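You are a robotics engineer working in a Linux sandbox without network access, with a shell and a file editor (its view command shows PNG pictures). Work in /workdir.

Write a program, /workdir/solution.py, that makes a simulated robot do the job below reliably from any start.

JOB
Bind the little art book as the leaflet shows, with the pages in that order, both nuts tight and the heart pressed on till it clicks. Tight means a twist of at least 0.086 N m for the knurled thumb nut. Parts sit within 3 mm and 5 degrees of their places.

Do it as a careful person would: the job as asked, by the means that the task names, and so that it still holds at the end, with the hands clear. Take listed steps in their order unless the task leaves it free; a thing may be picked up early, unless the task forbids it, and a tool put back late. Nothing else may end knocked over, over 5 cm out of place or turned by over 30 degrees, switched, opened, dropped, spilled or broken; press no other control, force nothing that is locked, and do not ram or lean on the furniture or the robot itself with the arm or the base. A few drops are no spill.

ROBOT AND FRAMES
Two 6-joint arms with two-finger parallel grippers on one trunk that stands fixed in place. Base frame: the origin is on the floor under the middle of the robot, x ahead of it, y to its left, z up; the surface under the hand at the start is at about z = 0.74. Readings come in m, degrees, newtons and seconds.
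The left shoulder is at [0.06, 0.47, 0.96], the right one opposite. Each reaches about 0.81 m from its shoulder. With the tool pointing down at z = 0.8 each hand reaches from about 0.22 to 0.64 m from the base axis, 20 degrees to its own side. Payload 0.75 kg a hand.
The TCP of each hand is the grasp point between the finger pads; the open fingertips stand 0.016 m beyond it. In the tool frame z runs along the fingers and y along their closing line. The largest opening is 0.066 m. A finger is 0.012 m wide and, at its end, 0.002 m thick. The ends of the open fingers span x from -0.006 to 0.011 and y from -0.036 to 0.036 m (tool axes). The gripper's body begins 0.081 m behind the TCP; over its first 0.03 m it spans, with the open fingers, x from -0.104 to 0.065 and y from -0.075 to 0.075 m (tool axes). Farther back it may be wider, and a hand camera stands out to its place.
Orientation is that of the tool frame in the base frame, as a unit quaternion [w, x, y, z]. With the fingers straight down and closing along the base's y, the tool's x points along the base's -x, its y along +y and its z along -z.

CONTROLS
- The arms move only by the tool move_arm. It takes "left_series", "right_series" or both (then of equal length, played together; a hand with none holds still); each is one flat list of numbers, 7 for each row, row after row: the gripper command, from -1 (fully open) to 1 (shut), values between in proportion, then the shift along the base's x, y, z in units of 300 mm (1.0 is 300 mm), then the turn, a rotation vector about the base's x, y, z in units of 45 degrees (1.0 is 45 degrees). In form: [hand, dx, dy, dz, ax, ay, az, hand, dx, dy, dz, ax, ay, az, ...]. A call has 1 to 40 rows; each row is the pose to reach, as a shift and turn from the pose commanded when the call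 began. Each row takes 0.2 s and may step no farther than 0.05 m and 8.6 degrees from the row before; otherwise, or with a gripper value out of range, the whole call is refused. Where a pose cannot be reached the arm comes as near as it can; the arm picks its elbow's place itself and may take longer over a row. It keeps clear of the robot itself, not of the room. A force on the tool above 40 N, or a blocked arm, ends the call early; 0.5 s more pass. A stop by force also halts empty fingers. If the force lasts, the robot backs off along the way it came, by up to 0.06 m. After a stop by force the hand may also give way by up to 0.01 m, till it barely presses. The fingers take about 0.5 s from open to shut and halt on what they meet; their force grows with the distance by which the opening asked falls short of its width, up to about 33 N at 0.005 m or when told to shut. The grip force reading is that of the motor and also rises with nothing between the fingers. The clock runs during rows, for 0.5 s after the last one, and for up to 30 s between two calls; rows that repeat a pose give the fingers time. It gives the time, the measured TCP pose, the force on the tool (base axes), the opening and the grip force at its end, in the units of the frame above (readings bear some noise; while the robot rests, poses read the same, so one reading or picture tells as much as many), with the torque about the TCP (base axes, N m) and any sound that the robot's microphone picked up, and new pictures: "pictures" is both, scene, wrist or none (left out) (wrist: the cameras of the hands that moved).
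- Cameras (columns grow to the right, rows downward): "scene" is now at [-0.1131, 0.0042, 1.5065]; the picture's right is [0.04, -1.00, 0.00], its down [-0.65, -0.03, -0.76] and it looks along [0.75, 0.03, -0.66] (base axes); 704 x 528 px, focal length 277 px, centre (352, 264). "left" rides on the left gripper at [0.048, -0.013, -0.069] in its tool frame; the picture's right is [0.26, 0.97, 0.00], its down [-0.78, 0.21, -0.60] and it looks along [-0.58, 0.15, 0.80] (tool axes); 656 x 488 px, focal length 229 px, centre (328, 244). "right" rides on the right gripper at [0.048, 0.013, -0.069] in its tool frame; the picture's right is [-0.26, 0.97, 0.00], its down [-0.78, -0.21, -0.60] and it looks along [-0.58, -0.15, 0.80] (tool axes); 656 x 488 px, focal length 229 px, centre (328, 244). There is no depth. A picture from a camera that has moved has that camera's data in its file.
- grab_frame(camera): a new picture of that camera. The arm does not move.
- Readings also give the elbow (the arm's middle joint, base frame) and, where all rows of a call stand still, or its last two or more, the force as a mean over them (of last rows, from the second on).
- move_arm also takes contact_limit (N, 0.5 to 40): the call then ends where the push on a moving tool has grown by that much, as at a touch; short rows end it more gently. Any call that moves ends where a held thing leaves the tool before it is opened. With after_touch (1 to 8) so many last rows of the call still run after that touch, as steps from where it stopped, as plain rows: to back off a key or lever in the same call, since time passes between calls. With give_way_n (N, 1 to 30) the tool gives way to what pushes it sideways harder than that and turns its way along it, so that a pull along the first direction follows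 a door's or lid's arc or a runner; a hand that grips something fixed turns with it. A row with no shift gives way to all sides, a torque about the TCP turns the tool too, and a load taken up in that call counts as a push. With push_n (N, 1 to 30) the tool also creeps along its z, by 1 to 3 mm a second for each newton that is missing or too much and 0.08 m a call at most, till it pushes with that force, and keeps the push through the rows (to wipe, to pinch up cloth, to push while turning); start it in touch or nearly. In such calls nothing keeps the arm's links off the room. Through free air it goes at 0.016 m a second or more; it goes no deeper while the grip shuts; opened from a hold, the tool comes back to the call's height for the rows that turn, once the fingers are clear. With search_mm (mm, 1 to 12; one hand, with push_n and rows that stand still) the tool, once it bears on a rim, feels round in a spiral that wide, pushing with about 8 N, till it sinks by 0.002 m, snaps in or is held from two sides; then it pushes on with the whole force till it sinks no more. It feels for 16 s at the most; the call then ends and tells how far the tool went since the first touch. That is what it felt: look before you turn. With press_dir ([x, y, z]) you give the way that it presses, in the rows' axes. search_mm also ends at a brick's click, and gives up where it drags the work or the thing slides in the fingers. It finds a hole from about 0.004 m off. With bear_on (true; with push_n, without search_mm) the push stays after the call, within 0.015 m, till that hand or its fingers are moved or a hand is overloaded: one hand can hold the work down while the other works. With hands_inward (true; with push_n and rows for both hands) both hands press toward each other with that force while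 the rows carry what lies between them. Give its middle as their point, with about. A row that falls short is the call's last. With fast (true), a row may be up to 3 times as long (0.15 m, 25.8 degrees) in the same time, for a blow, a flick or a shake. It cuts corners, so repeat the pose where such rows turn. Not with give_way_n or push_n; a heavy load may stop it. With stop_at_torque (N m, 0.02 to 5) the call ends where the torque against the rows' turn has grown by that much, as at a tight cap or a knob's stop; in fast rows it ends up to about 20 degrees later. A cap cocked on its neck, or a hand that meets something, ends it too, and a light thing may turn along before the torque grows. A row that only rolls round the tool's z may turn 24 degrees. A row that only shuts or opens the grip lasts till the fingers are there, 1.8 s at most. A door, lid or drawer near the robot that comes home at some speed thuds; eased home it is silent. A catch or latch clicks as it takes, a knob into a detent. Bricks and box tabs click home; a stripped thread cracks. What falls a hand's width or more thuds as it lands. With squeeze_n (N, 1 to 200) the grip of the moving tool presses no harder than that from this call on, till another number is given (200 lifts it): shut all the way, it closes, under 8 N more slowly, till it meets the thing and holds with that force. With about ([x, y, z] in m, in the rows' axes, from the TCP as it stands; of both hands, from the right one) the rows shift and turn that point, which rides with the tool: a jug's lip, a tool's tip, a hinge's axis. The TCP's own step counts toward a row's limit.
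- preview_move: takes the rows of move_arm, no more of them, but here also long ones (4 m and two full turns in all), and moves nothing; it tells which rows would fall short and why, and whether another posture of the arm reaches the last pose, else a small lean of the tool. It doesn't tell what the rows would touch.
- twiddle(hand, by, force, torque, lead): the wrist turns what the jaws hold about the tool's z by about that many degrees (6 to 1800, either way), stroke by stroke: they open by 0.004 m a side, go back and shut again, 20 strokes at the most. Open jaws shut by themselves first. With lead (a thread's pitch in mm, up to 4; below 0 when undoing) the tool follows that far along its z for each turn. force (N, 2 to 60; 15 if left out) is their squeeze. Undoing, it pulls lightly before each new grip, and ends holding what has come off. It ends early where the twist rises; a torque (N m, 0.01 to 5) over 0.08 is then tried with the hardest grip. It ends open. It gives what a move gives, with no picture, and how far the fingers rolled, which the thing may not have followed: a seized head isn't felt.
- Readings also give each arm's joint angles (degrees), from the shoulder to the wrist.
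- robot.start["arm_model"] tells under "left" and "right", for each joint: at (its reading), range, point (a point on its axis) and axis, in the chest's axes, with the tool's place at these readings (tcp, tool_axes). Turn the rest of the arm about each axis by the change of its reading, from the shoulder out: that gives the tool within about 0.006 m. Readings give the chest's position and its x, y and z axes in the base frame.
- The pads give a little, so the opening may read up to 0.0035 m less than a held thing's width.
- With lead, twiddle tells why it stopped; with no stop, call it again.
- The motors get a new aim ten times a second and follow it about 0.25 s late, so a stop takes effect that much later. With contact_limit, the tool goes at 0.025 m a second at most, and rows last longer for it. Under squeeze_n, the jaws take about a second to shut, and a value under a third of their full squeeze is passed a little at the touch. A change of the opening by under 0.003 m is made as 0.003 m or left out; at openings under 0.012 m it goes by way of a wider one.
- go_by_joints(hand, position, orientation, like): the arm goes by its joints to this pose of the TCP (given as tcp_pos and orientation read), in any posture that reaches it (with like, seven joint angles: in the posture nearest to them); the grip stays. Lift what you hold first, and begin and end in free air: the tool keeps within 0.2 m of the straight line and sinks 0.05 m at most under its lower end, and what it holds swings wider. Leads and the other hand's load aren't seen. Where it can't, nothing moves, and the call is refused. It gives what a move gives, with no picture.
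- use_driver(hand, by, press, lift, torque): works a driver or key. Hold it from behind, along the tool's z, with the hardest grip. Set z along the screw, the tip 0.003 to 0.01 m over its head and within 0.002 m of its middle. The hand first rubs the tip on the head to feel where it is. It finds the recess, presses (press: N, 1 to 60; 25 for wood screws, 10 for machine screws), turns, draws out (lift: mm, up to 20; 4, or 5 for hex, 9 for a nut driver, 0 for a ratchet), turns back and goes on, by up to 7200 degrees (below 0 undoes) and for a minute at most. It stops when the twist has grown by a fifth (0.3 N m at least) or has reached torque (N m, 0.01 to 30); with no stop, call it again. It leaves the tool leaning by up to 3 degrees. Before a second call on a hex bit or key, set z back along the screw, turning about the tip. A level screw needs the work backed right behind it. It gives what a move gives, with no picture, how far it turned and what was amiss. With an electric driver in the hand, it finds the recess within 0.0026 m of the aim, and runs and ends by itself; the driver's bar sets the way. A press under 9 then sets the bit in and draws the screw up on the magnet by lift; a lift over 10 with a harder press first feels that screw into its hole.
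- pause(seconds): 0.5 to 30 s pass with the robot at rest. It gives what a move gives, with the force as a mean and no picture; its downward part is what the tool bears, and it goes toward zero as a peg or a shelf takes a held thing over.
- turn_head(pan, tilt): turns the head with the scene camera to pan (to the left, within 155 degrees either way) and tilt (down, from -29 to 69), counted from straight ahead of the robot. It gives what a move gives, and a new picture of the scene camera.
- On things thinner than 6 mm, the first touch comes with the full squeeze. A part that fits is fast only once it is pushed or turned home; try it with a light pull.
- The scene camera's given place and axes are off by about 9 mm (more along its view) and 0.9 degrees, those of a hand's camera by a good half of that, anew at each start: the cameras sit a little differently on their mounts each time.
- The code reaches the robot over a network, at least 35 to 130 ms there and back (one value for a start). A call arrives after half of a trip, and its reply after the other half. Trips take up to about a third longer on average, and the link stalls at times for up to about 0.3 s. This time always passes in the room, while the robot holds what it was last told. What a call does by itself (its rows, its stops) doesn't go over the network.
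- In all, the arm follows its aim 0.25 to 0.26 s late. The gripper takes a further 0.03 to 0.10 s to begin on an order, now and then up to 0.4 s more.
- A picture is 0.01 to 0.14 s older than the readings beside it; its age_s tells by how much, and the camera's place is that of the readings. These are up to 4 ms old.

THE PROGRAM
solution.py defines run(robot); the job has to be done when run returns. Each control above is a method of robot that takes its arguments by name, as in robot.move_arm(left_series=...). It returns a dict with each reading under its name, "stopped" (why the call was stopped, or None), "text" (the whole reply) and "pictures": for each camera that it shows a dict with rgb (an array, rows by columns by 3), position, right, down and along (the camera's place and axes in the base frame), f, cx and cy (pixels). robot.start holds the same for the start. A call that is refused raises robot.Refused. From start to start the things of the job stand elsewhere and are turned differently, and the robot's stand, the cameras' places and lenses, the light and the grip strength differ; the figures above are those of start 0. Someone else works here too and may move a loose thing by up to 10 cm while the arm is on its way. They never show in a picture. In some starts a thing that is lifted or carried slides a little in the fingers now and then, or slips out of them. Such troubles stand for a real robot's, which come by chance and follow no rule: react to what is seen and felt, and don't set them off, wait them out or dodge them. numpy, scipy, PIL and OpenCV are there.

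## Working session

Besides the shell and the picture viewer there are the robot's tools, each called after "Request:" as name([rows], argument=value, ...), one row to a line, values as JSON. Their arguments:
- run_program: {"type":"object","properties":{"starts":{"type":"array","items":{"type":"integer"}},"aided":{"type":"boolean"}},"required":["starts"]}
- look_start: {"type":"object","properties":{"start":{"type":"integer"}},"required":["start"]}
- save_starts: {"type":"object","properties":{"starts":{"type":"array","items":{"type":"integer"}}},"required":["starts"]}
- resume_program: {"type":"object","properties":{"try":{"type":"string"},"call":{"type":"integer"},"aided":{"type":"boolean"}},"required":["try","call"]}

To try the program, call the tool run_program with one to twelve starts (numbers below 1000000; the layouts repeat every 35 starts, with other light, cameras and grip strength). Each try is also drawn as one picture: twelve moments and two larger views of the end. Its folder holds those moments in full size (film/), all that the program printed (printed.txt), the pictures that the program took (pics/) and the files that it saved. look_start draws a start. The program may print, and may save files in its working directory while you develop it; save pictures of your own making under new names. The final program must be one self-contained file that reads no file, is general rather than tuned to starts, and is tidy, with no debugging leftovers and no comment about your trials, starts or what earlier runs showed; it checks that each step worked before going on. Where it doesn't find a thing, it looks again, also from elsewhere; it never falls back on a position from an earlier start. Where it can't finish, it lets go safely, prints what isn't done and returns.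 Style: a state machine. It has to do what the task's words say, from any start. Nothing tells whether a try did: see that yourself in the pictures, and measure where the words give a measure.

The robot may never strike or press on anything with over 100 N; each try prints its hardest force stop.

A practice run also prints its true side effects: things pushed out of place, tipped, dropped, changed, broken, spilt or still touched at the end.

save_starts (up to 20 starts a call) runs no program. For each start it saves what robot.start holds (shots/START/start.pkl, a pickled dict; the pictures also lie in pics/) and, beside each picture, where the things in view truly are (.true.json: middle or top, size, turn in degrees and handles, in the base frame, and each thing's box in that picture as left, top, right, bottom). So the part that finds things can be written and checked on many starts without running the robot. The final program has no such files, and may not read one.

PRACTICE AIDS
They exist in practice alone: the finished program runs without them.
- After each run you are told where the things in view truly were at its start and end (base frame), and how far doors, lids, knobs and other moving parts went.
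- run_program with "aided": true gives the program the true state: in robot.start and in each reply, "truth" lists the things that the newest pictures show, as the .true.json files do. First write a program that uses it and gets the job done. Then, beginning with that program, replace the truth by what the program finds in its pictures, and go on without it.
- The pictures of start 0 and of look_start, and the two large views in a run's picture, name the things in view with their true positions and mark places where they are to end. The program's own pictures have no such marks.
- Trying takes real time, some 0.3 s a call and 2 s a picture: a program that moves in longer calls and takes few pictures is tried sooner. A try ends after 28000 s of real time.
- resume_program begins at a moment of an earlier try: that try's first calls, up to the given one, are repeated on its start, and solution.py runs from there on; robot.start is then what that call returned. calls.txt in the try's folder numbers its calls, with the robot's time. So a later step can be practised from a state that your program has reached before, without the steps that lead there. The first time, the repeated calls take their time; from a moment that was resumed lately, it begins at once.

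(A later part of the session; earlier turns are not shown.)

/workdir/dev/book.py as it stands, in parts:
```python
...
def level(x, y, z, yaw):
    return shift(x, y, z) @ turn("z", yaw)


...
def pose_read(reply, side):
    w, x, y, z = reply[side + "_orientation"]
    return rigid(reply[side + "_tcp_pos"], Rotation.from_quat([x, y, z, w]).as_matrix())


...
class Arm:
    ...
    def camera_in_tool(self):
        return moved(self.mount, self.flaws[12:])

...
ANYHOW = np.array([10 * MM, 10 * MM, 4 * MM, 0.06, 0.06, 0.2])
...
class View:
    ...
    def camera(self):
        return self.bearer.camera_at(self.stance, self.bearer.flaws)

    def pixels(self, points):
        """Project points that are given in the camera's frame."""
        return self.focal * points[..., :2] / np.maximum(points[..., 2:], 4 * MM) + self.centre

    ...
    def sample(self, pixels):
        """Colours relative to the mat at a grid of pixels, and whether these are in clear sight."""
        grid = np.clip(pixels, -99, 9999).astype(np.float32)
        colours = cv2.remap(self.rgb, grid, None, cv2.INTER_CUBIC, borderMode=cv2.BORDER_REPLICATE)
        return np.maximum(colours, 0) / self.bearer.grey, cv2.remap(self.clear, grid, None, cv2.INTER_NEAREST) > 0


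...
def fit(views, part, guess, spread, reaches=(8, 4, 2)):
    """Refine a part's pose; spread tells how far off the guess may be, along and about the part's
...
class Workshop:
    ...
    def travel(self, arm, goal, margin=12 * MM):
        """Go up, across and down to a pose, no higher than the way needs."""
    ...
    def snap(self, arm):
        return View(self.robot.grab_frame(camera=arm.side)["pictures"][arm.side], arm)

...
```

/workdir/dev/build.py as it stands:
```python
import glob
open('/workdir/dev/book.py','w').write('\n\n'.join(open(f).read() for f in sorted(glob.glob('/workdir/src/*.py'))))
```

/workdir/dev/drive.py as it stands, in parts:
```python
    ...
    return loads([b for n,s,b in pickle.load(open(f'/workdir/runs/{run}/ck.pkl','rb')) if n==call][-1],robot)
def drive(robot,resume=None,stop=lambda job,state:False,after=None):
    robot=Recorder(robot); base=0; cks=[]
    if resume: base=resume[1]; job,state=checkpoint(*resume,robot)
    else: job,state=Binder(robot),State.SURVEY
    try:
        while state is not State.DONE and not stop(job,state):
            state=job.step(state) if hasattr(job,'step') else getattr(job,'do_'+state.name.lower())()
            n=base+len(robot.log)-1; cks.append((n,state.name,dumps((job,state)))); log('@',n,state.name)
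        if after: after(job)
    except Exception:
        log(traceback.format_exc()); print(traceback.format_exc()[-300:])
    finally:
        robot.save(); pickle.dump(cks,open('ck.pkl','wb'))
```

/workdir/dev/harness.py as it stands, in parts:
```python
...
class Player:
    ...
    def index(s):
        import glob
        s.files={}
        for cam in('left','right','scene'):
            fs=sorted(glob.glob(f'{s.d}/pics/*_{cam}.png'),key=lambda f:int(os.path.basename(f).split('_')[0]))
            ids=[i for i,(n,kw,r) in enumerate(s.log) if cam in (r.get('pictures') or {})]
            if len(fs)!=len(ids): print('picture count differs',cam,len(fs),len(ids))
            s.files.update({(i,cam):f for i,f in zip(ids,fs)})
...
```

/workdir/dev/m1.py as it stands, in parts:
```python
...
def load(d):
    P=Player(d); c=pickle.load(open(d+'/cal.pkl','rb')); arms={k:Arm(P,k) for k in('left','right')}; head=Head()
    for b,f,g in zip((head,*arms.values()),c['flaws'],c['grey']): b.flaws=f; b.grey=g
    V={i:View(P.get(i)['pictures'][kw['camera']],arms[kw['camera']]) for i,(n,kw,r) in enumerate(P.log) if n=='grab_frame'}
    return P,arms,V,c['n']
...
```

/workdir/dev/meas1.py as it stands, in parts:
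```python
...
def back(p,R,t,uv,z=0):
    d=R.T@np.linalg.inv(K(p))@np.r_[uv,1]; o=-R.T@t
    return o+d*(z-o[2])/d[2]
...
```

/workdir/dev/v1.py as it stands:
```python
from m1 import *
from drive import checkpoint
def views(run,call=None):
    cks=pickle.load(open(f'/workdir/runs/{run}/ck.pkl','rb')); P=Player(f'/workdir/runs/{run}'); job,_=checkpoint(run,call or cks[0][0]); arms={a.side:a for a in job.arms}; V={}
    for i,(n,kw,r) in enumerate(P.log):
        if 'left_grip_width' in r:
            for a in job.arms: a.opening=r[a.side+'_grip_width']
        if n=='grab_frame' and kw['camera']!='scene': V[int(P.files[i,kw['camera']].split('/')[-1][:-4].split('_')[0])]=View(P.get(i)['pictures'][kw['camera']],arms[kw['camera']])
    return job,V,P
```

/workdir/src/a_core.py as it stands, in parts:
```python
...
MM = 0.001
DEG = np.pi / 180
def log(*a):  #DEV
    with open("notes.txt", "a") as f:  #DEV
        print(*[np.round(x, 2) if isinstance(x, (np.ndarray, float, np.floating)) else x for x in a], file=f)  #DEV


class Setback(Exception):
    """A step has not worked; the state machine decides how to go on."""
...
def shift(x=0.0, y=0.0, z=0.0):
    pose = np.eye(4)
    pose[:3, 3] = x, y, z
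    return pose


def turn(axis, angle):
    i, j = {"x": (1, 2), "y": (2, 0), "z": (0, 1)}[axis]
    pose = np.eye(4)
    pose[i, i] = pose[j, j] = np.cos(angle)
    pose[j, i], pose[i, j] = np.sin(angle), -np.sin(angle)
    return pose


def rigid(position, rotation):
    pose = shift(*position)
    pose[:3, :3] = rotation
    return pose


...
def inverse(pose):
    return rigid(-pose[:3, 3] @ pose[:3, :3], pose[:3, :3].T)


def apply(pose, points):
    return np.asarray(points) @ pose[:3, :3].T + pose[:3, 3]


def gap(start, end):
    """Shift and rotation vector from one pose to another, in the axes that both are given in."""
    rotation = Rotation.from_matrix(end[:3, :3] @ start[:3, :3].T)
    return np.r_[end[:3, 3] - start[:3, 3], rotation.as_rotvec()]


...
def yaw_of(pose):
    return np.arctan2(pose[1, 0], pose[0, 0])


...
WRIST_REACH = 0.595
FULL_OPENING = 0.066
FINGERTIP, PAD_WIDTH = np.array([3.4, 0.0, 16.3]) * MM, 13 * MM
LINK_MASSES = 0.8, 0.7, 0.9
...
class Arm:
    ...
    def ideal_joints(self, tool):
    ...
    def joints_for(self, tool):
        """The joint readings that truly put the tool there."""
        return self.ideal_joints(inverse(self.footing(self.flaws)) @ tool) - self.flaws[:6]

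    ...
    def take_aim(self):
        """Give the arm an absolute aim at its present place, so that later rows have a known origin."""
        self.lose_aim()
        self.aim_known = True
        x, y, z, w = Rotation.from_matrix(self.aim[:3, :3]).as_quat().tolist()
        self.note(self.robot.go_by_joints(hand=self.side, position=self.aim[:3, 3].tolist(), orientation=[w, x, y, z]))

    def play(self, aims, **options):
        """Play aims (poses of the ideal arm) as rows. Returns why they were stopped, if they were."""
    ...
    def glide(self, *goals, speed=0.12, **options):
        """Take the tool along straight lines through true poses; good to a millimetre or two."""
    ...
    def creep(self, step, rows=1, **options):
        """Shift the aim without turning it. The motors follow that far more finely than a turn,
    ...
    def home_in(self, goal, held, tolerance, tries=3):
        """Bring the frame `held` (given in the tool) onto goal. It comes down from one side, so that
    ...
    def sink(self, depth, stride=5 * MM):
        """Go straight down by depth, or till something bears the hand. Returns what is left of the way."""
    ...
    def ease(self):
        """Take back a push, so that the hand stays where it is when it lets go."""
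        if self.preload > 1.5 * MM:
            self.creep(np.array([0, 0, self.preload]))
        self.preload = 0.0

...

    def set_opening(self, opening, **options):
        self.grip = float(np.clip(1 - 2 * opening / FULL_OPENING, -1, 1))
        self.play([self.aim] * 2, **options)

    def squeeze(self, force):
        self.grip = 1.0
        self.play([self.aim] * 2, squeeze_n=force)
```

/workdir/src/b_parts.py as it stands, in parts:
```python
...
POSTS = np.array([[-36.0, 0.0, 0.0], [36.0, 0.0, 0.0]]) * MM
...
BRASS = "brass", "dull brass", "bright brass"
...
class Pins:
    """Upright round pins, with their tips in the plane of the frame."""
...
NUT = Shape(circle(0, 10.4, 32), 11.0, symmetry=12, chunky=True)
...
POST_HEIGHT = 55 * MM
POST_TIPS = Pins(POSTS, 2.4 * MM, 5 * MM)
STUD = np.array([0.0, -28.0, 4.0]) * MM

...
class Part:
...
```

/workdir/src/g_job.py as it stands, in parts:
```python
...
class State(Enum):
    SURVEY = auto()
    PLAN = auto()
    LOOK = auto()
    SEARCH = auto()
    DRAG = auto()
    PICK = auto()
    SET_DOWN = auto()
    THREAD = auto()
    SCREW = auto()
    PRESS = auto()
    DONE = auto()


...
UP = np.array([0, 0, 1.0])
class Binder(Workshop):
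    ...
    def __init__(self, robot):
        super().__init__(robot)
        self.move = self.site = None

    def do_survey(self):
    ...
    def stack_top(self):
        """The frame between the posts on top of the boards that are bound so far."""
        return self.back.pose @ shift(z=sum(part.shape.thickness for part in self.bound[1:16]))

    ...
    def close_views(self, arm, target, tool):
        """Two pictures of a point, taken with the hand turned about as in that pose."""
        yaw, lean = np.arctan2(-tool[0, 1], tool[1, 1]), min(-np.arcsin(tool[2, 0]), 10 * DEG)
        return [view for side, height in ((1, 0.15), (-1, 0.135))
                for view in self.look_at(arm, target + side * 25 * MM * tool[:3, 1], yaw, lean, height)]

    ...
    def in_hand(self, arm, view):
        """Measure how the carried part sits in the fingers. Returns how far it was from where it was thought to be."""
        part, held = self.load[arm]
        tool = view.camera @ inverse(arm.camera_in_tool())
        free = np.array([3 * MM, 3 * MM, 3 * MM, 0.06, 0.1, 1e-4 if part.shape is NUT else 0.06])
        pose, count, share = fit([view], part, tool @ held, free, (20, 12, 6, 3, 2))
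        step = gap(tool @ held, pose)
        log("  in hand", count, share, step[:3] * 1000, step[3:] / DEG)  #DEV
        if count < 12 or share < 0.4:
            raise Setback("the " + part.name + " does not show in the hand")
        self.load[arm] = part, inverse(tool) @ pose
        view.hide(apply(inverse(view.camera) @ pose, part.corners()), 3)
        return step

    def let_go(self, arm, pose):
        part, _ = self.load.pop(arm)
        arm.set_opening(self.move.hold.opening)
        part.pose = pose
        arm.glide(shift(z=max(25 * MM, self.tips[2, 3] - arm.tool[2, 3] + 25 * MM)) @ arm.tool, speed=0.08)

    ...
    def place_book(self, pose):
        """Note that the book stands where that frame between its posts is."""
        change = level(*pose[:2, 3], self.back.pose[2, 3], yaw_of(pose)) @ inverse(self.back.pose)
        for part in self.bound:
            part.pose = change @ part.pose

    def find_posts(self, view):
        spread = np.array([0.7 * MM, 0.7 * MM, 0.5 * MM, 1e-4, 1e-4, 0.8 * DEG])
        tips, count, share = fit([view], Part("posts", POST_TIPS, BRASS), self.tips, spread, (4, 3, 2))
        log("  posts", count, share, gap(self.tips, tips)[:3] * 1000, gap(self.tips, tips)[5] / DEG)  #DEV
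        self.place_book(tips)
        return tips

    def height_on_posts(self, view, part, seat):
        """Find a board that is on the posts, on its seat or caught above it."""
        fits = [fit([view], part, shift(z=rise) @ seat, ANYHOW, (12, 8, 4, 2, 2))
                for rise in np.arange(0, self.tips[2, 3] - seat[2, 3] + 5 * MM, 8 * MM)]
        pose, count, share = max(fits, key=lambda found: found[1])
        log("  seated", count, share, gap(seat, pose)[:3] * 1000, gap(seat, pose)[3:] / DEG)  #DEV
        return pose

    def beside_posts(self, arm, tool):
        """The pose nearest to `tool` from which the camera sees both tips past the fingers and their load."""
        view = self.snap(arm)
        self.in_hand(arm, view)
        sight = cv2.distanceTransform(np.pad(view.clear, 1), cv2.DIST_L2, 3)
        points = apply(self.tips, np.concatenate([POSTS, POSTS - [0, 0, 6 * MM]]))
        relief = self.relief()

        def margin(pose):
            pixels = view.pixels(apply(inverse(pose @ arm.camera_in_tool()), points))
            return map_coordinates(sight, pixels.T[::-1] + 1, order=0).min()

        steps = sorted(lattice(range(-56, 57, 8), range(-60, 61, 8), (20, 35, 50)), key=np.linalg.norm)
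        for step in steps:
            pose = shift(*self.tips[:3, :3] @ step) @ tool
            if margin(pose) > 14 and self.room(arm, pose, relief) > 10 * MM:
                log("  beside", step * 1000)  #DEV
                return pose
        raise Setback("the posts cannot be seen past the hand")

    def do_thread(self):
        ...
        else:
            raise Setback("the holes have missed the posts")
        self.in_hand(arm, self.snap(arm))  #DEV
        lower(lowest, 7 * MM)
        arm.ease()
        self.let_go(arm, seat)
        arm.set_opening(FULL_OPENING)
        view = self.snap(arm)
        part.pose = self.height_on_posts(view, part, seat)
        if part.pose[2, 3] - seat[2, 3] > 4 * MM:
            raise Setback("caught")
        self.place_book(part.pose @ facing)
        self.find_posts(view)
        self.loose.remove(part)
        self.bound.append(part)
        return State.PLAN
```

View /tmp/m.png

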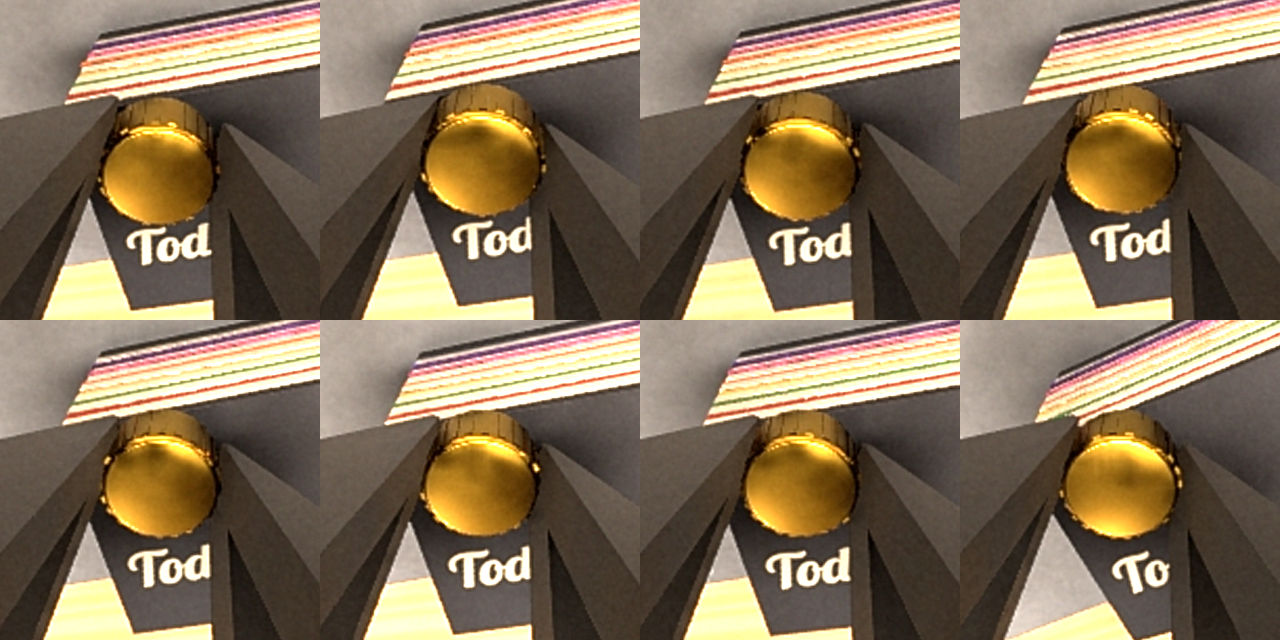

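```bash
cd /workdir
python3 - <<'E'
s=open('src/a_core.py').read()
s=s.replace('''    def set_opening(self''','''    def wound_back(self, tool):
        """That pose with the wrist rolled back as far as it goes, ready to screw something in."""
        return tool @ turn("z", self.sign * self.joints_for(tool)[5] - ROLL_RANGE)

    def roll(self, angle, step, **options):
        """Roll the wrist by an angle, or to the end of its range. Returns why it was stopped, if it was."""
        angle = min(angle, ROLL_RANGE + self.sign * self.joints[5])
        rolls = np.linspace(0, angle, int(angle / step) + 2)[1:]
        return self.play([self.aim @ turn("z", roll) for roll in rolls], **options)

    def set_opening(self''')
s=s.replace('''FULL_OPENING = 0.066
''','''FULL_OPENING, ROLL_RANGE = 0.066, 158 * DEG
''')
open('src/a_core.py','w').write(s)

s=open('src/g_job.py').read()
s=s.replace('''    SCREW = auto()
''','''    SCREW = auto()
    TIGHTEN = auto()
''')
s=s.replace('''        self.move = self.site = None
''','''        self.move = self.site = self.part = None
''')
s=s.replace('''        part.pose = self.height_on_posts(view, part, seat)
        if part.pose[2, 3] - seat[2, 3] > 4 * MM:
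            raise Setback("caught")
        self.place_book(part.pose @ facing)
        self.find_posts(view)
        self.loose.remove(part)
        self.bound.append(part)
        return State.PLAN
''','''        part.pose = self.height_on_posts(view, part, seat)
        if part.pose[2, 3] - seat[2, 3] > 4 * MM:
            raise Setback("caught")
        self.place_book(part.pose @ facing)
        self.bind(part, self.stack_top @ over)
        self.find_posts(view)
        return State.PLAN

    def bind(self, part, pose):
        part.pose = pose
        self.loose.remove(part)
        self.bound.append(part)

    def find_cover(self, views, spread=ANYHOW):
        pose, count, share = fit(views, self.front, self.front.pose, spread, (20, 12, 6, 3, 2))
        log("  cover", count, share, gap(self.front.pose, pose)[:3] * 1000, gap(self.front.pose, pose)[3:] / DEG)  #DEV
        if count < 20 or share < 0.45:
            raise Setback("the book is not where it was")
        return pose

    def do_screw(self):
        part, arm = self.part, self.move.arm
        held = self.load[arm][1]
        post = POSTS[sum(nut in self.bound for nut in self.nuts)]
        tool = arm.wound_back(self.tips @ shift(*post) @ shift(z=NUT.thickness) @ inverse(held))
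        over = inverse(self.tips) @ tool @ held
        self.travel(arm, self.beside_posts(arm, tool, post[None]))
        view = self.snap(arm)
        self.in_hand(arm, view)
        held = self.load[arm][1]
        self.place_book(self.find_cover([view]))
        arm.home_in(shift(z=2 * MM) @ self.find_posts(view, post[None]) @ over, held, 0.6 * MM)
        arm.sink(4 * MM, 2 * MM)
        arm.roll(2 * np.pi, 8 * DEG, push_n=6)
        log("  started", gap(self.tips @ over, arm.tool @ held)[:3] * 1000)  #DEV
        arm.take_aim()
        rest = arm.tool
        for _ in range(5):
            if arm.tool[2, 3] - rest[2, 3] < 3.5 * MM:
                arm.creep(3 * MM * UP)
        pulled, cover = arm.tool[2, 3] - rest[2, 3], self.find_cover([self.snap(arm)])
        lifted = apply(cover, post)[2] - self.front.pose[2, 3]
        log("  pulled", pulled * 1000, lifted * 1000, arm.force)  #DEV
        if lifted < pulled / 2:
            raise Setback("the nut has not caught the thread")
        arm.sink(pulled, 3 * MM)
        arm.ease()
        self.let_go(arm, arm.tool @ held)
        self.place_book(cover)
        self.bind(part, self.stack_top @ shift(*post) @ shift(z=NUT.thickness + 4 * MM))
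        return State.TIGHTEN

    def grip_nut(self):
        part, arm, hold = self.part, self.move.arm, self.move.hold
        arm.set_opening(FULL_OPENING)
        views = self.close_views(arm, part.middle, arm.wound_back(part.pose @ hold.tool))
        cover = self.find_cover(views)
        self.place_book(cover)
        pose, count, share = fit(views, part, part.pose, np.array([1 * MM, 1 * MM, 2 * MM, 1e-4, 1e-4, 1e-4]), (6, 4, 2, 2))
        log("  nut", count, share, (inverse(cover) @ pose)[:3, 3] * 1000)  #DEV
        if count < 12:
            raise Setback("the nut is not on its post")
        part.pose[2, 3] = max(self.front.pose[2, 3] + NUT.thickness, (part.pose[2, 3] + pose[2, 3]) / 2)
        tool = arm.wound_back(rigid(np.r_[pose[:2, 3], part.pose[2, 3] + 1 * MM], pose[:3, :3]) @ hold.tool)
        arm.set_opening(hold.opening)
        self.travel(arm, shift(z=30 * MM) @ tool)
        arm.home_in(shift(z=4 * MM) @ tool, np.eye(4), 1.2 * MM)
        arm.sink(arm.tool[2, 3] - tool[2, 3])
        arm.squeeze(30)
        if not -4 * MM < arm.opening - hold.width < 2.5 * MM:
            raise Setback("the nut is not between the fingers")

    def do_tighten(self):
        part, arm = self.part, self.move.arm
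        self.grip_nut()
        q = arm.joints[5]  #DEV
        stopped = arm.roll(2 * np.pi, 8 * DEG, push_n=6, stop_at_torque=0.08)
        log("  rolled", (arm.joints[5] - q) / DEG, stopped, arm.reply[arm.side + "_ft_torque"], arm.force)  #DEV
        if stopped:
            return State.DONE
        arm.take_aim()
        part.pose = shift(z=-0.6 * MM) @ part.pose
        z = arm.tool[2, 3]  #DEV
        arm.set_opening(self.move.hold.opening)
        log("  dropped", (arm.tool[2, 3] - z) * 1000)  #DEV
        arm.glide(shift(z=30 * MM) @ arm.tool, speed=0.08)
        return State.TIGHTEN
''')
s=s.replace('''    def find_posts(self, view):
        spread = np.array([0.7 * MM, 0.7 * MM, 0.5 * MM, 1e-4, 1e-4, 0.8 * DEG])
        tips, count, share = fit([view], Part("posts", POST_TIPS, BRASS), self.tips, spread, (4, 3, 2))''','''    def find_posts(self, view, posts=POSTS):
        spread = np.array([0.7 * MM, 0.7 * MM, 0.5 * MM, 1e-4, 1e-4, 0.8 * DEG])
        tips, count, share = fit([view], Part("posts", Pins(posts, 2.4 * MM, 5 * MM), BRASS), self.tips, spread, (4, 3, 2))''')
s=s.replace('''    def beside_posts(self, arm, tool):''','''    def beside_posts(self, arm, tool, posts=POSTS):''')
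s=s.replace('''np.concatenate([POSTS, POSTS - [0, 0, 6 * MM]])''','''np.concatenate([posts, posts - [0, 0, 6 * MM]])''')
s=s.replace('''        free = np.array([3 * MM, 3 * MM, 3 * MM, 0.06, 0.1, 1e-4 if part.shape is NUT else 0.06])
        pose, count, share = fit([view], part, tool @ held, free, (20, 12, 6, 3, 2))''','''        free = np.array([3 * MM, 3 * MM, 3 * MM, 0.06, 0.1, 0.06]) * ([0.3] * 3 + [0.01] * 3 if part.shape is NUT else 1)
        pose, count, share = fit([view], part, tool @ held, free, (20, 12, 6, 3, 2))''')
s=s.replace("if count < 12 or share < 0.4:\n            raise Setback(\"the \" + part.name + \" does not show","if count < 8 or share < 0.4:\n            raise Setback(\"the \" + part.name + \" does not show")
open('src/g_job.py','w').write(s)
s=open('src/b_parts.py').read()
s=s.replace('POST_TIPS = Pins(POSTS, 2.4 * MM, 5 * MM)\n','')
open('src/b_parts.py','w').write(s)
s=open('dev/drive.py').read()
s=s.replace("def drive(robot,resume=None,stop=lambda job,state:False,after=None):","def drive(robot,resume=None,stop=lambda job,state:False,after=None,before=None):")
s=s.replace("    try:\n        while","    try:\n        if before: state=before(job,state) or state\n        while")
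open('dev/drive.py','w').write(s)
E
python3 dev/build.py
cat > solution.py <<'E'
import sys; sys.path.insert(0,'/workdir/dev')
from drive import *
def before(job,state):
    for n in job.nuts: n.colours+=("dark brass",)
    z=0
    for p in job.bound[1:]:
        z+=p.shape.thickness; p.pose=job.back.pose@shift(z=z)
    job.n=0
def stop(job,state):
    job.n+=1; return job.n>12
def after(self):
    arm=self.move.arm
    def show(tag):
        q=arm.ideal_joints(arm.aim)[5]
        v=self.snap(arm); p,c,s=fit([v],self.front,self.front.pose,np.array([.005,.005,.002,.02,.02,.2]),(20,12,6,3,2)); self.front.pose=p; b=f'book {yaw_of(p)/DEG:.1f} {(p[:3,3]*1000).round(1)} {c}'
        log(tag,arm.tool[:3,3] * 1000, arm.force, arm.reply[arm.side+'_ft_torque'][2], 'J6',arm.joints[5]/DEG, 'lag',(q-arm.joints[5])/DEG, arm.opening*1000, arm.reply['stopped'],[l for l in arm.reply['text'].split('\n') if not l.startswith(('left','right','chest','head','t:'))],b)
    show('stop')
    for k in range(14):
        arm.play([arm.aim@turn('z',a*DEG) for a in (0,0,0,1,2,3,3,3)],push_n=6 if k<8 else 20,bear_on=True); show('more')
def run(robot):
    drive(robot,("023_start14",797),stop=stop,before=before,after=after)
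E
```

```text
(no output)
```

Request:
resume_program(try="023_start14", call=797)

```text
start 14: the program ran to its end; ended at 1289 s after 131 calls; force stops 0; side effects: none; picture: runs/027_start14/film.png
truly, at the start (base frame, m): back cover middle [0.446, 0.081, 0.777], turned 142.0 degrees; painted page middle [0.448, 0.263, 0.756], turned -88.0 degrees; spacer strip middle [0.308, -0.231, 0.755], turned -90.0 degrees; painted page middle [0.348, 0.408, 0.756], turned -92.0 degrees; spacer strip middle [0.354, -0.232, 0.755], turned -90.0 degrees; painted page middle [0.447, -0.087, 0.756], turned -88.0 degrees; spacer strip middle [0.4, -0.232, 0.755], turned -90.0 degrees; painted page middle [0.548, 0.408, 0.756], turned -92.0 degrees; spacer strip middle [0.446, -0.232, 0.755], turned -90.0 degrees; painted page middle [0.347, -0.087, 0.756], turned -88.0 degrees; spacer strip middle [0.492, -0.232, 0.755], turned -90.0 degrees; painted page middle [0.348, 0.263, 0.756], turned -92.0 degrees; spacer strip middle [0.538, -0.232, 0.755], turned -90.0 degrees; painted page middle [0.448, 0.408, 0.756], turned -88.0 degrees; spacer strip middle [0.584, -0.232, 0.755], turned -90.0 degrees; front cover middle [0.547, -0.087, 0.757], turned -90.0 degrees
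truly, at the end (base frame, m): back cover middle [0.335, 0.073, 0.777], turned -93.0 degrees; painted page middle [0.334, 0.073, 0.755], turned -93.0 degrees; spacer strip middle [0.355, 0.072, 0.788], turned -93.0 degrees; painted page middle [0.335, 0.073, 0.762], turned -92.0 degrees; spacer strip middle [0.355, 0.072, 0.782], turned -93.0 degrees; painted page middle [0.335, 0.072, 0.768], turned -92.0 degrees; spacer strip middle [0.355, 0.072, 0.776], turned -92.0 degrees; painted page middle [0.335, 0.073, 0.774], turned -92.0 degrees; painted page middle [0.335, 0.073, 0.781], turned -93.0 degrees; spacer strip middle [0.355, 0.071, 0.756], turned -92.0 degrees; painted page middle [0.335, 0.073, 0.787], turned -93.0 degrees; painted page middle [0.335, 0.073, 0.794], turned -93.0 degrees; spacer strip middle [0.355, 0.072, 0.795], turned -93.0 degrees; front cover middle [0.335, 0.073, 0.801], turned -93.0 degrees; knurled thumb nut middle [0.357, 0.108, 0.807], turned 18.0 degrees; knurled thumb nut middle [0.574, 0.174, 0.752], turned 128.0 degrees
e 1548, in do_tighten
    self.grip_nut()
    ~~~~~~~~~~~~~^^
  File "/workdir/dev/book.py", line 1530, in grip_nut
    cover = self.find_cover(views)
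  File "/workdir/dev/book.py", line 1491, in find_cover
    raise Setback("the book is not where it was")
book.Setback: the book is not where it was
```

```bash
cd /workdir; grep -v "  home" runs/027_start14/notes.txt | cut -c1-220 | sed 's/None \[\]//; s/  */ /g'
```

```text
 in hand 15 0.83 [ 0.15 -0.34 0.22] [-0. 0. 0.]
 beside [-8. -4. 20.]
 in hand 12 0.67 [ 0.6 -0.29 0.67] [0. 0. 0.]
 cover 44 1.0 [ 0.14 1.12 -0.11] [-0.14 -0.14 0.82]
 posts 13 0.76 [-0.2 -1.15 0.11] 0.13
 started [ 0.4 -0.82 -0.99]
 cover 44 0.85 [-2.86 4.08 1.74] [1.52 1.13 0.89]
 pulled 2.75 2.67 [-0.3 -0.9 -4.8]
@ 820 TIGHTEN
 cover 110 0.89 [ 0.23 0.86 -0.28] [-0.24 0.05 0.44]
 nut 42 0.66 [-35.03 0.08 15.59]
 rolled -315.12 None [-0.06, 0.06, 0.1] [-0.7 0.1 6.7]
 dropped 0.2
@ 839 TIGHTEN
 cover 95 0.77 [-0.2 -1.41 0.4 ] [-0.01 -0.71 -0.44]
 nut 32 0.5 [-34.85 0.44 14.71]
 rolled -316.02 None [-0.03, 0.02, 0.07] [ 1.3 -1.1 9.2]
 dropped -0.0
@ 858 TIGHTEN
 cover 70 0.58 [ 0.78 -1.65 1.31] [-0.12 0.19 -0.63]
 nut 26 0.41 [-34.67 -0.41 13.56]
 rolled -315.05 None [-0.09, 0.02, 0.11] [-0.6 1.5 6.1]
 dropped 0.0
@ 877 TIGHTEN
 cover 65 0.52 [-0.46 -1.14 1.42] [-0.08 2.68 0.16]
 nut 23 0.36 [-33.51 -0.3 15.04]
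 rolled -315.7 None [0.0, 0.1, 0.08] [-0.5 0.4 5.7]
 dropped 0.01
@ 901 TIGHTEN
 cover 61 0.48 [ 0.22 -1.13 1.44] [ 0.48 12.15 -0.35]
 nut 25 0.39 [-31.94 -4.39 17.01]
 rolled -315.95 None [-0.1, 0.06, 0.04] [-0.5 1.1 6.5]
 dropped 0.1
@ 922 TIGHTEN
 cover 50 0.39 [-1.55 -1.43 11.9 ] [ 0.07 3.7 -0.1 ]
Traceback (most recent call last):
 File "/workdir/dev/drive.py", line 33, in drive
 state=job.step(state) if hasattr(job,'step') else getattr(job,'do_'+state.name.lower())()
 ~~~~~~~~~~~~~~~~~~~~~~~~~~~~~~~~~~~~~^^
 File "/workdir/dev/book.py", line 1548, in do_tighten
 self.grip_nut()
 ~~~~~~~~~~~~~^^
 File "/workdir/dev/book.py", line 1530, in grip_nut
 cover = self.find_cover(views)
 File "/workdir/dev/book.py", line 1491, in find_cover
 raise Setback("the book is not where it was")
book.Setback: the book is not where it was
```

```bash
cd /workdir; python3 - <<'E'
s=open('src/g_job.py').read()
s=s.replace('''        change = level(*pose[:2, 3], self.back.pose[2, 3], yaw_of(pose)) @ inverse(self.back.pose)
        for part in self.bound:
            part.pose = change @ part.pose
''','''        self.back.pose = level(*pose[:2, 3], self.back.pose[2, 3], yaw_of(pose))
        for part, seat in self.seats.items():
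            part.pose = self.back.pose @ seat
''')
s=s.replace('''    def bind(self, part, pose):
        part.pose = pose
''','''    def bind(self, part, seat):
        """Note that a part has become one with the book; seat is its pose on top of the stack."""
        self.seats[part] = shift(z=self.stack_top[2, 3] - self.back.pose[2, 3]) @ seat
        part.pose = self.back.pose @ self.seats[part]
''')
s=s.replace("self.bind(part, self.stack_top @ over)","self.bind(part, over)")
s=s.replace("self.bind(part, self.stack_top @ shift(*post) @ shift(z=NUT.thickness + 4 * MM))","self.bind(part, shift(*post) @ shift(z=NUT.thickness + 4 * MM))")
s=s.replace('''        self.move = self.site = self.part = None
''','''        self.move = self.site = self.part = None
        self.seats = {}
''')
s=s.replace('''        part.pose[2, 3] = max(self.front.pose[2, 3] + NUT.thickness, (part.pose[2, 3] + pose[2, 3]) / 2)
        tool = arm.wound_back(rigid(np.r_[pose[:2, 3], part.pose[2, 3] + 1 * MM], pose[:3, :3]) @ hold.tool)''','''        height = max(self.front.pose[2, 3] + NUT.thickness, (part.pose[2, 3] + pose[2, 3]) / 2)
        self.seats[part] = shift(z=height - part.pose[2, 3] - 0.6 * MM) @ self.seats[part]
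        tool = arm.wound_back(shift(*pose[:2, 3], height + 0.5 * MM) @ hold.tool)''')
s=s.replace('''        part.pose = shift(z=-0.6 * MM) @ part.pose
''','')
open('src/g_job.py','w').write(s)
s=open('solution.py').read()
a=s.index('    z=0'); b=s.index('    job.n=0')
s=s[:a]+'''    z=0; job.seats={}
    for p in job.bound[1:16]:
        z+=p.shape.thickness; job.seats[p]=shift(z=z)
    job.seats[job.part]=shift(-.036,0,z+.012)
    job.place_book(level(.355,.072,0,-92.5*DEG))
'''+s[b:]
s=s.replace('("023_start14",797)','("027_start14",922)').replace('job.n>12','job.n>3')
open('solution.py','w').write(s)
E
python3 dev/build.py
```

```text
(no output)
```

Request:
resume_program(try="027_start14", call=922)

```text
start 14: the program ran to its end; ended at 1381 s after 64 calls; force stops 0; side effects: bind front is still touched; bind nut0 is still touched; picture: runs/028_start14/film.png
truly, at the start (base frame, m): back cover middle [0.446, 0.081, 0.777], turned 142.0 degrees; painted page middle [0.448, 0.263, 0.756], turned -88.0 degrees; spacer strip middle [0.308, -0.231, 0.755], turned -90.0 degrees; painted page middle [0.348, 0.408, 0.756], turned -92.0 degrees; spacer strip middle [0.354, -0.232, 0.755], turned -90.0 degrees; painted page middle [0.447, -0.087, 0.756], turned -88.0 degrees; spacer strip middle [0.4, -0.232, 0.755], turned -90.0 degrees; painted page middle [0.548, 0.408, 0.756], turned -92.0 degrees; spacer strip middle [0.446, -0.232, 0.755], turned -90.0 degrees; painted page middle [0.347, -0.087, 0.756], turned -88.0 degrees; spacer strip middle [0.492, -0.232, 0.755], turned -90.0 degrees; painted page middle [0.348, 0.263, 0.756], turned -92.0 degrees; spacer strip middle [0.538, -0.232, 0.755], turned -90.0 degrees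; painted page middle [0.448, 0.408, 0.756], turned -88.0 degrees; spacer strip middle [0.584, -0.232, 0.755], turned -90.0 degrees; front cover middle [0.547, -0.087, 0.757], turned -90.0 degrees
truly, at the end (base frame, m): back cover middle [0.338, 0.067, 0.777], turned -100.0 degrees; painted page middle [0.337, 0.068, 0.755], turned -100.0 degrees; painted page middle [0.338, 0.067, 0.761], turned -100.0 degrees; painted page middle [0.338, 0.067, 0.768], turned -100.0 degrees; painted page middle [0.338, 0.068, 0.774], turned -100.0 degrees; painted page middle [0.337, 0.068, 0.781], turned -100.0 degrees; painted page middle [0.337, 0.068, 0.787], turned -100.0 degrees; painted page middle [0.337, 0.068, 0.793], turned -100.0 degrees; front cover middle [0.337, 0.068, 0.801], turned -100.0 degrees; knurled thumb nut middle [0.363, 0.099, 0.806], turned -89.0 degrees; knurled thumb nut middle [0.574, 0.174, 0.752], turned 128.0 degrees; binding board middle [0.447, 0.088, 0.746], turned -90.0 degrees; art book leaflet middle [0.797, 0.133, 0.873], turned -99.0 degrees
```

```bash
cd /workdir; grep -v "  home" runs/028_start14/notes.txt | cut -c1-220 | sed 's/None \[\]//; s/  */ /g'
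```

```text
 cover 112 0.89 [ 0.78 2.23 -0.73] [ 0.02 0.78 -0.14]
 nut 36 0.56 [-35.43 -0.1 12.2 ]
 rolled -316.23 None [0.07, 0.03, 0.09] [ 0. 1.1 10.5]
 dropped 0.1
@ 941 TIGHTEN
 cover 113 0.89 [-1.28 -0.25 -0.81] [-0.89 1.06 0.1 ]
 nut 35 0.55 [-35.3 0.45 11.51]
 STOPPED stopped in row 17 (left hand): the torque grew by the amount asked; the commanded pose is now the measured one []
 rolled -116.9 stopped in row 17 (left hand): the torque grew by the amount asked; the commanded pose is now the measured one [0.11, 0.04, -0.08] [-0.3 1.6 -2.3]
@ 957 DONE
stop [356.84 108.79 820. ] [-0.3 1.6 -2.3] -0.08 J6 41.2 lag 0.05 20.0 stopped in row 17 (left hand): the torque grew by the amount asked; the commanded pose is now the measured one ['stopped in row 17 (left hand): the
more [359.98 106.65 819.83] [0.1 0. 7.3] 0.13 J6 39.67 lag -1.42 20.0 book -90.6 [358.4 71.9 800.6] 48
more [360.11 106.35 819.64] [-1.3 2.4 9.6] 0.12 J6 36.35 lag -1.1 20.0 book -91.1 [358.4 71.4 800.3] 50
more [360.1 106.14 819.64] [-0.6 -0.4 7.6] 0.03 J6 33.39 lag -1.14 20.0 book -91.5 [358.3 71.5 800.5] 47
more [360.41 105.96 819.56] [ 0.7 -0.7 6.6] 0.15 J6 30.25 lag -1.0 20.0 book -91.8 [358.5 70.9 800.3] 46
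more [360.61 105.75 819.46] [ 0.3 -0.3 8.9] 0.1 J6 27.11 lag -0.86 20.0 book -92.1 [358.5 70.8 800.6] 47
more [360.52 105.84 819.45] [-0.2 -0.1 9.5] 0.12 J6 24.44 lag -1.19 20.0 book -93.3 [357.6 70.7 804.7] 41
more [360.42 105.75 819.25] [ 0.1 0.5 11.1] 0.12 J6 21.31 lag -1.06 20.0 book -94.8 [356.6 70.8 804.2] 41
more [359.81 106.04 819.35] [-1.6 0.8 8.3] 0.06 J6 18.14 lag -0.89 20.0 book -96.8 [354.6 70.8 804.4] 40
more [364.28 104.29 817.77] [-5.2 4.4 20.5] 0.05 J6 15.8 lag -1.54 20.0 book -97.5 [358.3 69.5 804.1] 44
more [363.78 103.1 816.99] [-3.8 5.4 21.6] 0.11 J6 12.64 lag -1.39 20.0 book -98.3 [357.4 68.8 802.9] 37
more [364.29 102.41 816.99] [-2.4 3.1 19. ] 0.11 J6 9.62 lag -1.37 20.0 book -98.9 [357.6 68.5 804.5] 37
more [364.6 101.92 817.1 ] [-2.1 4.4 19.7] 0.11 J6 6.43 lag -1.18 20.0 book -99.3 [357.9 68.1 804.5] 40
more [365.02 101.41 817.09] [-3.9 3.4 20.9] 0.16 J6 3.7 lag -1.45 20.0 book -99.7 [358.3 67.8 804.2] 39
more [365.61 101.03 817. ] [-1.5 2.4 20.1] 0.11 J6 1.09 lag -1.84 20.0 book -100.0 [358.8 67.8 804.5] 36
```

```bash
cd /workdir; sed -i 's/tool = arm.wound_back(shift(\*pose\[:2, 3\], height + 0.5 \* MM) @ hold.tool)/tool = arm.wound_back(shift(*pose[:2, 3], height + 2 * MM) @ hold.tool)/; s/        arm.squeeze(30)\r\?$/        arm.squeeze(200)/' src/g_job.py; python3 dev/build.py
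cat > solution.py <<'E'
import sys; sys.path.insert(0,'/workdir/dev')
from drive import *
def after(self):
    arm=self.move.arm
    def show(tag):
        q=arm.ideal_joints(arm.aim)[5]
        T=[arm.reply[arm.side+'_ft_torque'][2]]+[self.robot.pause(seconds=.5)[arm.side+'_ft_torque'][2] for _ in range(3)]
        v=self.snap(arm); p,c,s=fit([v],self.front,self.front.pose,np.array([.005,.005,.0005,.005,.005,.2]),(12,6,3,2)); self.place_book(p); b=f'book {yaw_of(p)/DEG:.1f} {(p[:3,3]*1000).round(1)} {c}'
        log(tag,arm.tool[:3,3] * 1000, arm.force, T, 'J6',arm.joints[5]/DEG, 'lag',(q-arm.joints[5])/DEG, arm.reply['left_gripper_force'], arm.reply['stopped'],[l for l in arm.reply['text'].split('\n') if not l.startswith(('left','right','chest','head','t:'))],b)
    show('stop')
    for k in range(18):
        arm.play([arm.aim@turn('z',a*DEG) for a in (0,0,0,2,4,6,8,10,10)],push_n=15 if k<9 else 25,bear_on=True); show('more')
def run(robot):
    drive(robot,("028_start14",941),after=after)
E
```

```text
(no output)
```

Request:
resume_program(try="028_start14", call=941)

```text
start 14: the program ran to its end; ended at 1460 s after 110 calls; force stops 0; side effects: bind front is still touched; bind nut0 is still touched; picture: runs/029_start14/film.png
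truly, at the start (base frame, m): back cover middle [0.446, 0.081, 0.777], turned 142.0 degrees; painted page middle [0.448, 0.263, 0.756], turned -88.0 degrees; spacer strip middle [0.308, -0.231, 0.755], turned -90.0 degrees; painted page middle [0.348, 0.408, 0.756], turned -92.0 degrees; spacer strip middle [0.354, -0.232, 0.755], turned -90.0 degrees; painted page middle [0.447, -0.087, 0.756], turned -88.0 degrees; spacer strip middle [0.4, -0.232, 0.755], turned -90.0 degrees; painted page middle [0.548, 0.408, 0.756], turned -92.0 degrees; spacer strip middle [0.446, -0.232, 0.755], turned -90.0 degrees; painted page middle [0.347, -0.087, 0.756], turned -88.0 degrees; spacer strip middle [0.492, -0.232, 0.755], turned -90.0 degrees; painted page middle [0.348, 0.263, 0.756], turned -92.0 degrees; spacer strip middle [0.538, -0.232, 0.755], turned -90.0 degrees; painted page middle [0.448, 0.408, 0.756], turned -88.0 degrees; spacer strip middle [0.584, -0.232, 0.755], turned -90.0 degrees; front cover middle [0.547, -0.087, 0.757], turned -90.0 degrees
truly, at the end (base frame, m): back cover middle [0.344, 0.06, 0.777], turned -102.0 degrees; painted page middle [0.344, 0.06, 0.755], turned -102.0 degrees; spacer strip middle [0.363, 0.056, 0.788], turned -102.0 degrees; painted page middle [0.344, 0.06, 0.761], turned -102.0 degrees; spacer strip middle [0.363, 0.056, 0.782], turned -102.0 degrees; painted page middle [0.344, 0.059, 0.768], turned -102.0 degrees; spacer strip middle [0.363, 0.056, 0.775], turned -102.0 degrees; painted page middle [0.344, 0.06, 0.774], turned -102.0 degrees; spacer strip middle [0.363, 0.056, 0.763], turned -102.0 degrees; painted page middle [0.344, 0.06, 0.781], turned -102.0 degrees; spacer strip middle [0.364, 0.056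, 0.756], turned -102.0 degrees; painted page middle [0.344, 0.06, 0.787], turned -102.0 degrees; spacer strip middle [0.363, 0.055, 0.769], turned -102.0 degrees; painted page middle [0.344, 0.06, 0.793], turned -102.0 degrees; spacer strip middle [0.363, 0.056, 0.794], turned -102.0 degrees; front cover middle [0.344, 0.061, 0.8], turned -102.0 degrees
```

```bash
cd /workdir; grep -v "  home" runs/029_start14/notes.txt | cut -c1-220 | sed 's/None \[\]//; s/  */ /g'
```

```text
 cover 113 0.89 [-1.49 -0.2 -0.64] [-0.88 0.97 0.12]
 nut 36 0.56 [-35.05 0.37 11.99]
 STOPPED stopped in row 21 (left hand): the torque grew by the amount asked; the commanded pose is now the measured one []
 rolled -150.44 stopped in row 21 (left hand): the torque grew by the amount asked; the commanded pose is now the measured one [0.07, -0.12, -0.15] [ 0.2 -0.3 2.6]
@ 957 DONE
stop [357.09 108.1 820.34] [ 0.2 -0.3 2.6] [-0.15, -0.08, -0.05, -0.07] J6 7.71 lag 0.05 26.1 stopped in row 21 (left hand): the torque grew by the amount asked; the commanded pose is now the measured one ['stopped in 
more [361.86 105.76 817.97] [-3.7 5.6 15.2] [0.04, 0.03, 0.05, 0.04] J6 -0.79 lag -1.45 25.8 book -94.1 [358.2 70.8 800.6] 39
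more [362.18 103.97 817.38] [-2.2 2.1 14.2] [0.15, 0.08, 0.07, 0.06] J6 -10.62 lag -1.62 25.9 book -94.8 [358. 70.1 800.4] 34
more [362.47 102.8 817.19] [-2. 2.3 14.4] [0.08, 0.09, 0.1, 0.05] J6 -20.49 lag -1.75 25.8 book -95.2 [358.6 69.7 800.7] 31
more [362.78 102.2 817.09] [-1.8 2.1 13.6] [0.07, 0.05, 0.06, 0.05] J6 -30.6 lag -1.64 25.9 book -95.3 [358.6 69.2 800.6] 39
more [362.89 101.91 817. ] [-1.7 0.6 15.6] [0.16, 0.13, 0.12, 0.05] J6 -40.07 lag -2.17 25.4 book -95.9 [358.6 68.6 801.2] 41
more [362.89 101.71 817. ] [ 0. 0.2 16.9] [0.14, 0.09, 0.06, 0.07] J6 -50.49 lag -1.75 26.3 book -96.1 [358.7 68.3 801.2] 39
more [362.78 101.51 817. ] [-1.5 2.1 15.1] [0.14, 0.09, 0.04, 0.05] J6 -60.75 lag -1.49 26.2 book -96.4 [358.9 67.9 801.3] 32
more [362.81 101.4 817. ] [-1.1 0.7 13.1] [0.12, 0.09, 0.04, 0.07] J6 -70.75 lag -1.49 26.7 book -96.5 [359. 67.3 800.9] 23
more [362.89 101.31 816.9 ] [-0.1 0.2 17.5] [0.09, 0.07, 0.04, 0.03] J6 -80.79 lag -1.44 25.7 book -96.6 [359.9 68. 802.3] 25
more [364.04 100.32 816.42] [-4.2 4.5 27.4] [0.12, 0.05, 0.07, 0.05] J6 -90.7 lag -1.54 26.1 book -97.8 [361.9 65.7 802.4] 23
more [365.57 98.56 816.45] [-3.4 4.8 25.9] [0.08, 0.02, 0.0, -0.01] J6 -100.99 lag -1.25 26.3 book -100.8 [361.8 64.6 800.8] 24
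more [366.68 97.69 816.15] [-3.8 3.1 27. ] [0.12, 0.08, 0.07, 0.07] J6 -110.67 lag -1.57 26.4 book -102.2 [363.1 63.8 801. ] 17
more [367.81 97.09 816.16] [-1.5 3.3 26.2] [0.07, 0.08, 0.06, 0.06] J6 -120.87 lag -1.37 25.9 book -103.2 [363.6 62.3 801. ] 17
more [368.42 96.5 815.86] [-3.5 3.3 25.6] [0.13, 0.08, 0.02, 0.07] J6 -130.45 lag -1.79 25.6 book -101.9 [365.8 60.6 803.2] 33
more [369.32 95.93 815.98] [-2.5 2.7 26.1] [0.15, 0.07, 0.06, 0.04] J6 -140.77 lag -1.47 26.1 book -102.5 [366.5 59.5 803.6] 31
more [369.97 95.51 815.78] [-1.8 1.5 26.6] [0.15, 0.08, 0.09, 0.07] J6 -150.86 lag -1.38 25.8 book -102.3 [366.1 58.2 802. ] 37
more [370.36 95.23 815.89] [-0.9 1.6 25.1] [0.17, 0.14, 0.1, 0.05] J6 -160.6 lag -1.64 25.7 book -101.9 [365.9 58.7 801.2] 46
more [370.98 94.72 815.99] [ 0.6 0.7 27.3] [0.15, 0.13, 0.1, 0.07] J6 -170.7 lag -1.54 25.7 book -102.8 [365.1 58. 800.7] 45
```

```bash
cd /workdir/dev; cat > n5.py <<'E'
from v1 import *
import sys
job,V,P=views(sys.argv[1])
arm=job.arms[0]; ks=[k for k in sorted(V) if V[k].opening<.025]; rows=[]
for k in ks:
    v=V[k]; tool=v.camera@inverse(arm.camera_in_tool())
    nut=job.part; nut.colours=tuple(set(nut.colours+('dark brass',)))
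    g=level(*apply(tool,[0,0,.009]),0)
    p,c,s=fit([v],nut,g,np.array([.002,.002,.002,1e-4,1e-4,1e-4]),(12,6,4,2,2))
    loc=inverse(tool)@p
    a=np.radians(np.arange(0,360,.3)); 
    pts=np.array([[np.c_[loc[0,3]+r*np.cos(a),loc[1,3]+r*np.sin(a),0*a+loc[2,3]]][0] for r in np.linspace(.0088,.0108,22)])
    col,_=v.sample(v.pixels(apply(inverse(arm.camera_in_tool()),pts)))
    rows+=[np.clip(col*200,0,255),np.zeros((3,len(a),3))]; print(k,loc[:3,3]*1000,c)
cv2.imwrite('/tmp/m.png',np.vstack(rows)[...,::-1].astype(np.uint8))
E
python3 n5.py 029_start14 2>&1 | grep -v WARN
```

```text
1027 [ 0.38 -0.18  8.21] 17
1032 [ 1.31 -0.39  5.62] 13
1037 [ 1.23 -0.15  5.42] 14
1042 [1.4  0.08 5.14] 14
1047 [1.51 0.03 4.94] 11
1052 [1.64 0.02 4.6 ] 14
1057 [1.62 0.33 4.65] 12
1062 [1.62 0.1  4.73] 14
1067 [2.22 0.07 3.74] 15
1073 [2.48 0.37 3.38] 14
1078 [2.34 0.64 3.51] 10
1083 [2.68 0.3  2.85] 14
1088 [2.73 0.14 2.97] 14
1093 [3.28 0.31 2.48] 10
1098 [3.7  0.38 1.83] 14
1103 [3.44 0.58 2.53] 9
1108 [0.49 0.4  5.76] 9
1113 [0.35 1.1  6.51] 5
1118 [3.03 0.09 2.54] 9
```

View /tmp/m.png

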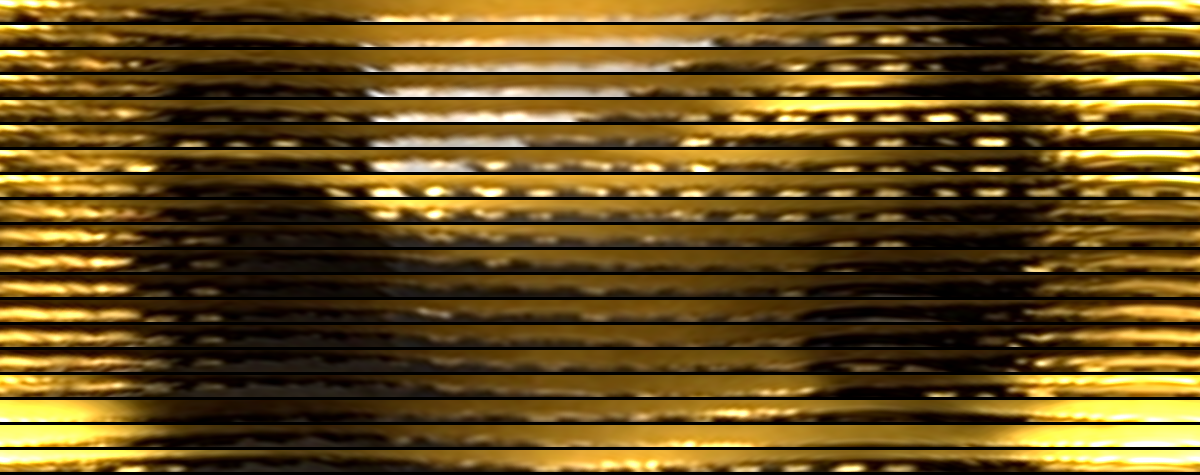

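```bash
cd /workdir; cat > solution.py <<'E'
import sys; sys.path.insert(0,'/workdir/dev')
from drive import *
def after(self):
    arm=self.move.arm; tot=0
    def show(tag):
        q=arm.ideal_joints(arm.aim)[5]
        T=np.dot(arm.reply[arm.side+'_ft_torque'],-pose_read(arm.reply,arm.side)[:3,2])
        r=self.robot.grab_frame(camera='left')
        tr={t['name']:t for t in r['truth'] if t['name'] in('front cover','knurled thumb nut') and t['centre'][2]>.79} if not isinstance(r['truth'],dict) else r['truth']
        if tot==0: log(tr)
        log(tag,tot,arm.tool[:3,3] * 1000, arm.force, T, 'J6',arm.joints[5]/DEG, 'lag',(q-arm.joints[5])/DEG, arm.reply['stopped'],[l for l in arm.reply['text'].split('\n') if not l.startswith(('left','right','chest','head','t:'))],[(t['yaw'],t['centre'][2]) for t in tr.values()])
    show('stop')
    for k in range(36):
        if arm.joints[5]<-145*DEG:
            arm.take_aim(); arm.set_opening(.034); arm.glide(shift(z=.03)@arm.tool)
            v=self.snap(arm); p,c,s=fit([v],self.front,self.front.pose,np.array([.01,.01,.0005,.005,.005,.3]),(30,20,12,6,3,2)); self.place_book(p)
            self.grip_nut(); show('regrip')
        arm.play([arm.aim@turn('z',a*DEG) for a in (0,4,8,12,16,20)],push_n=18,bear_on=True); tot+=20; show('more')
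def run(robot):
    drive(robot,("029_start14",957),after=after)
E
```

```text
(no output)
```

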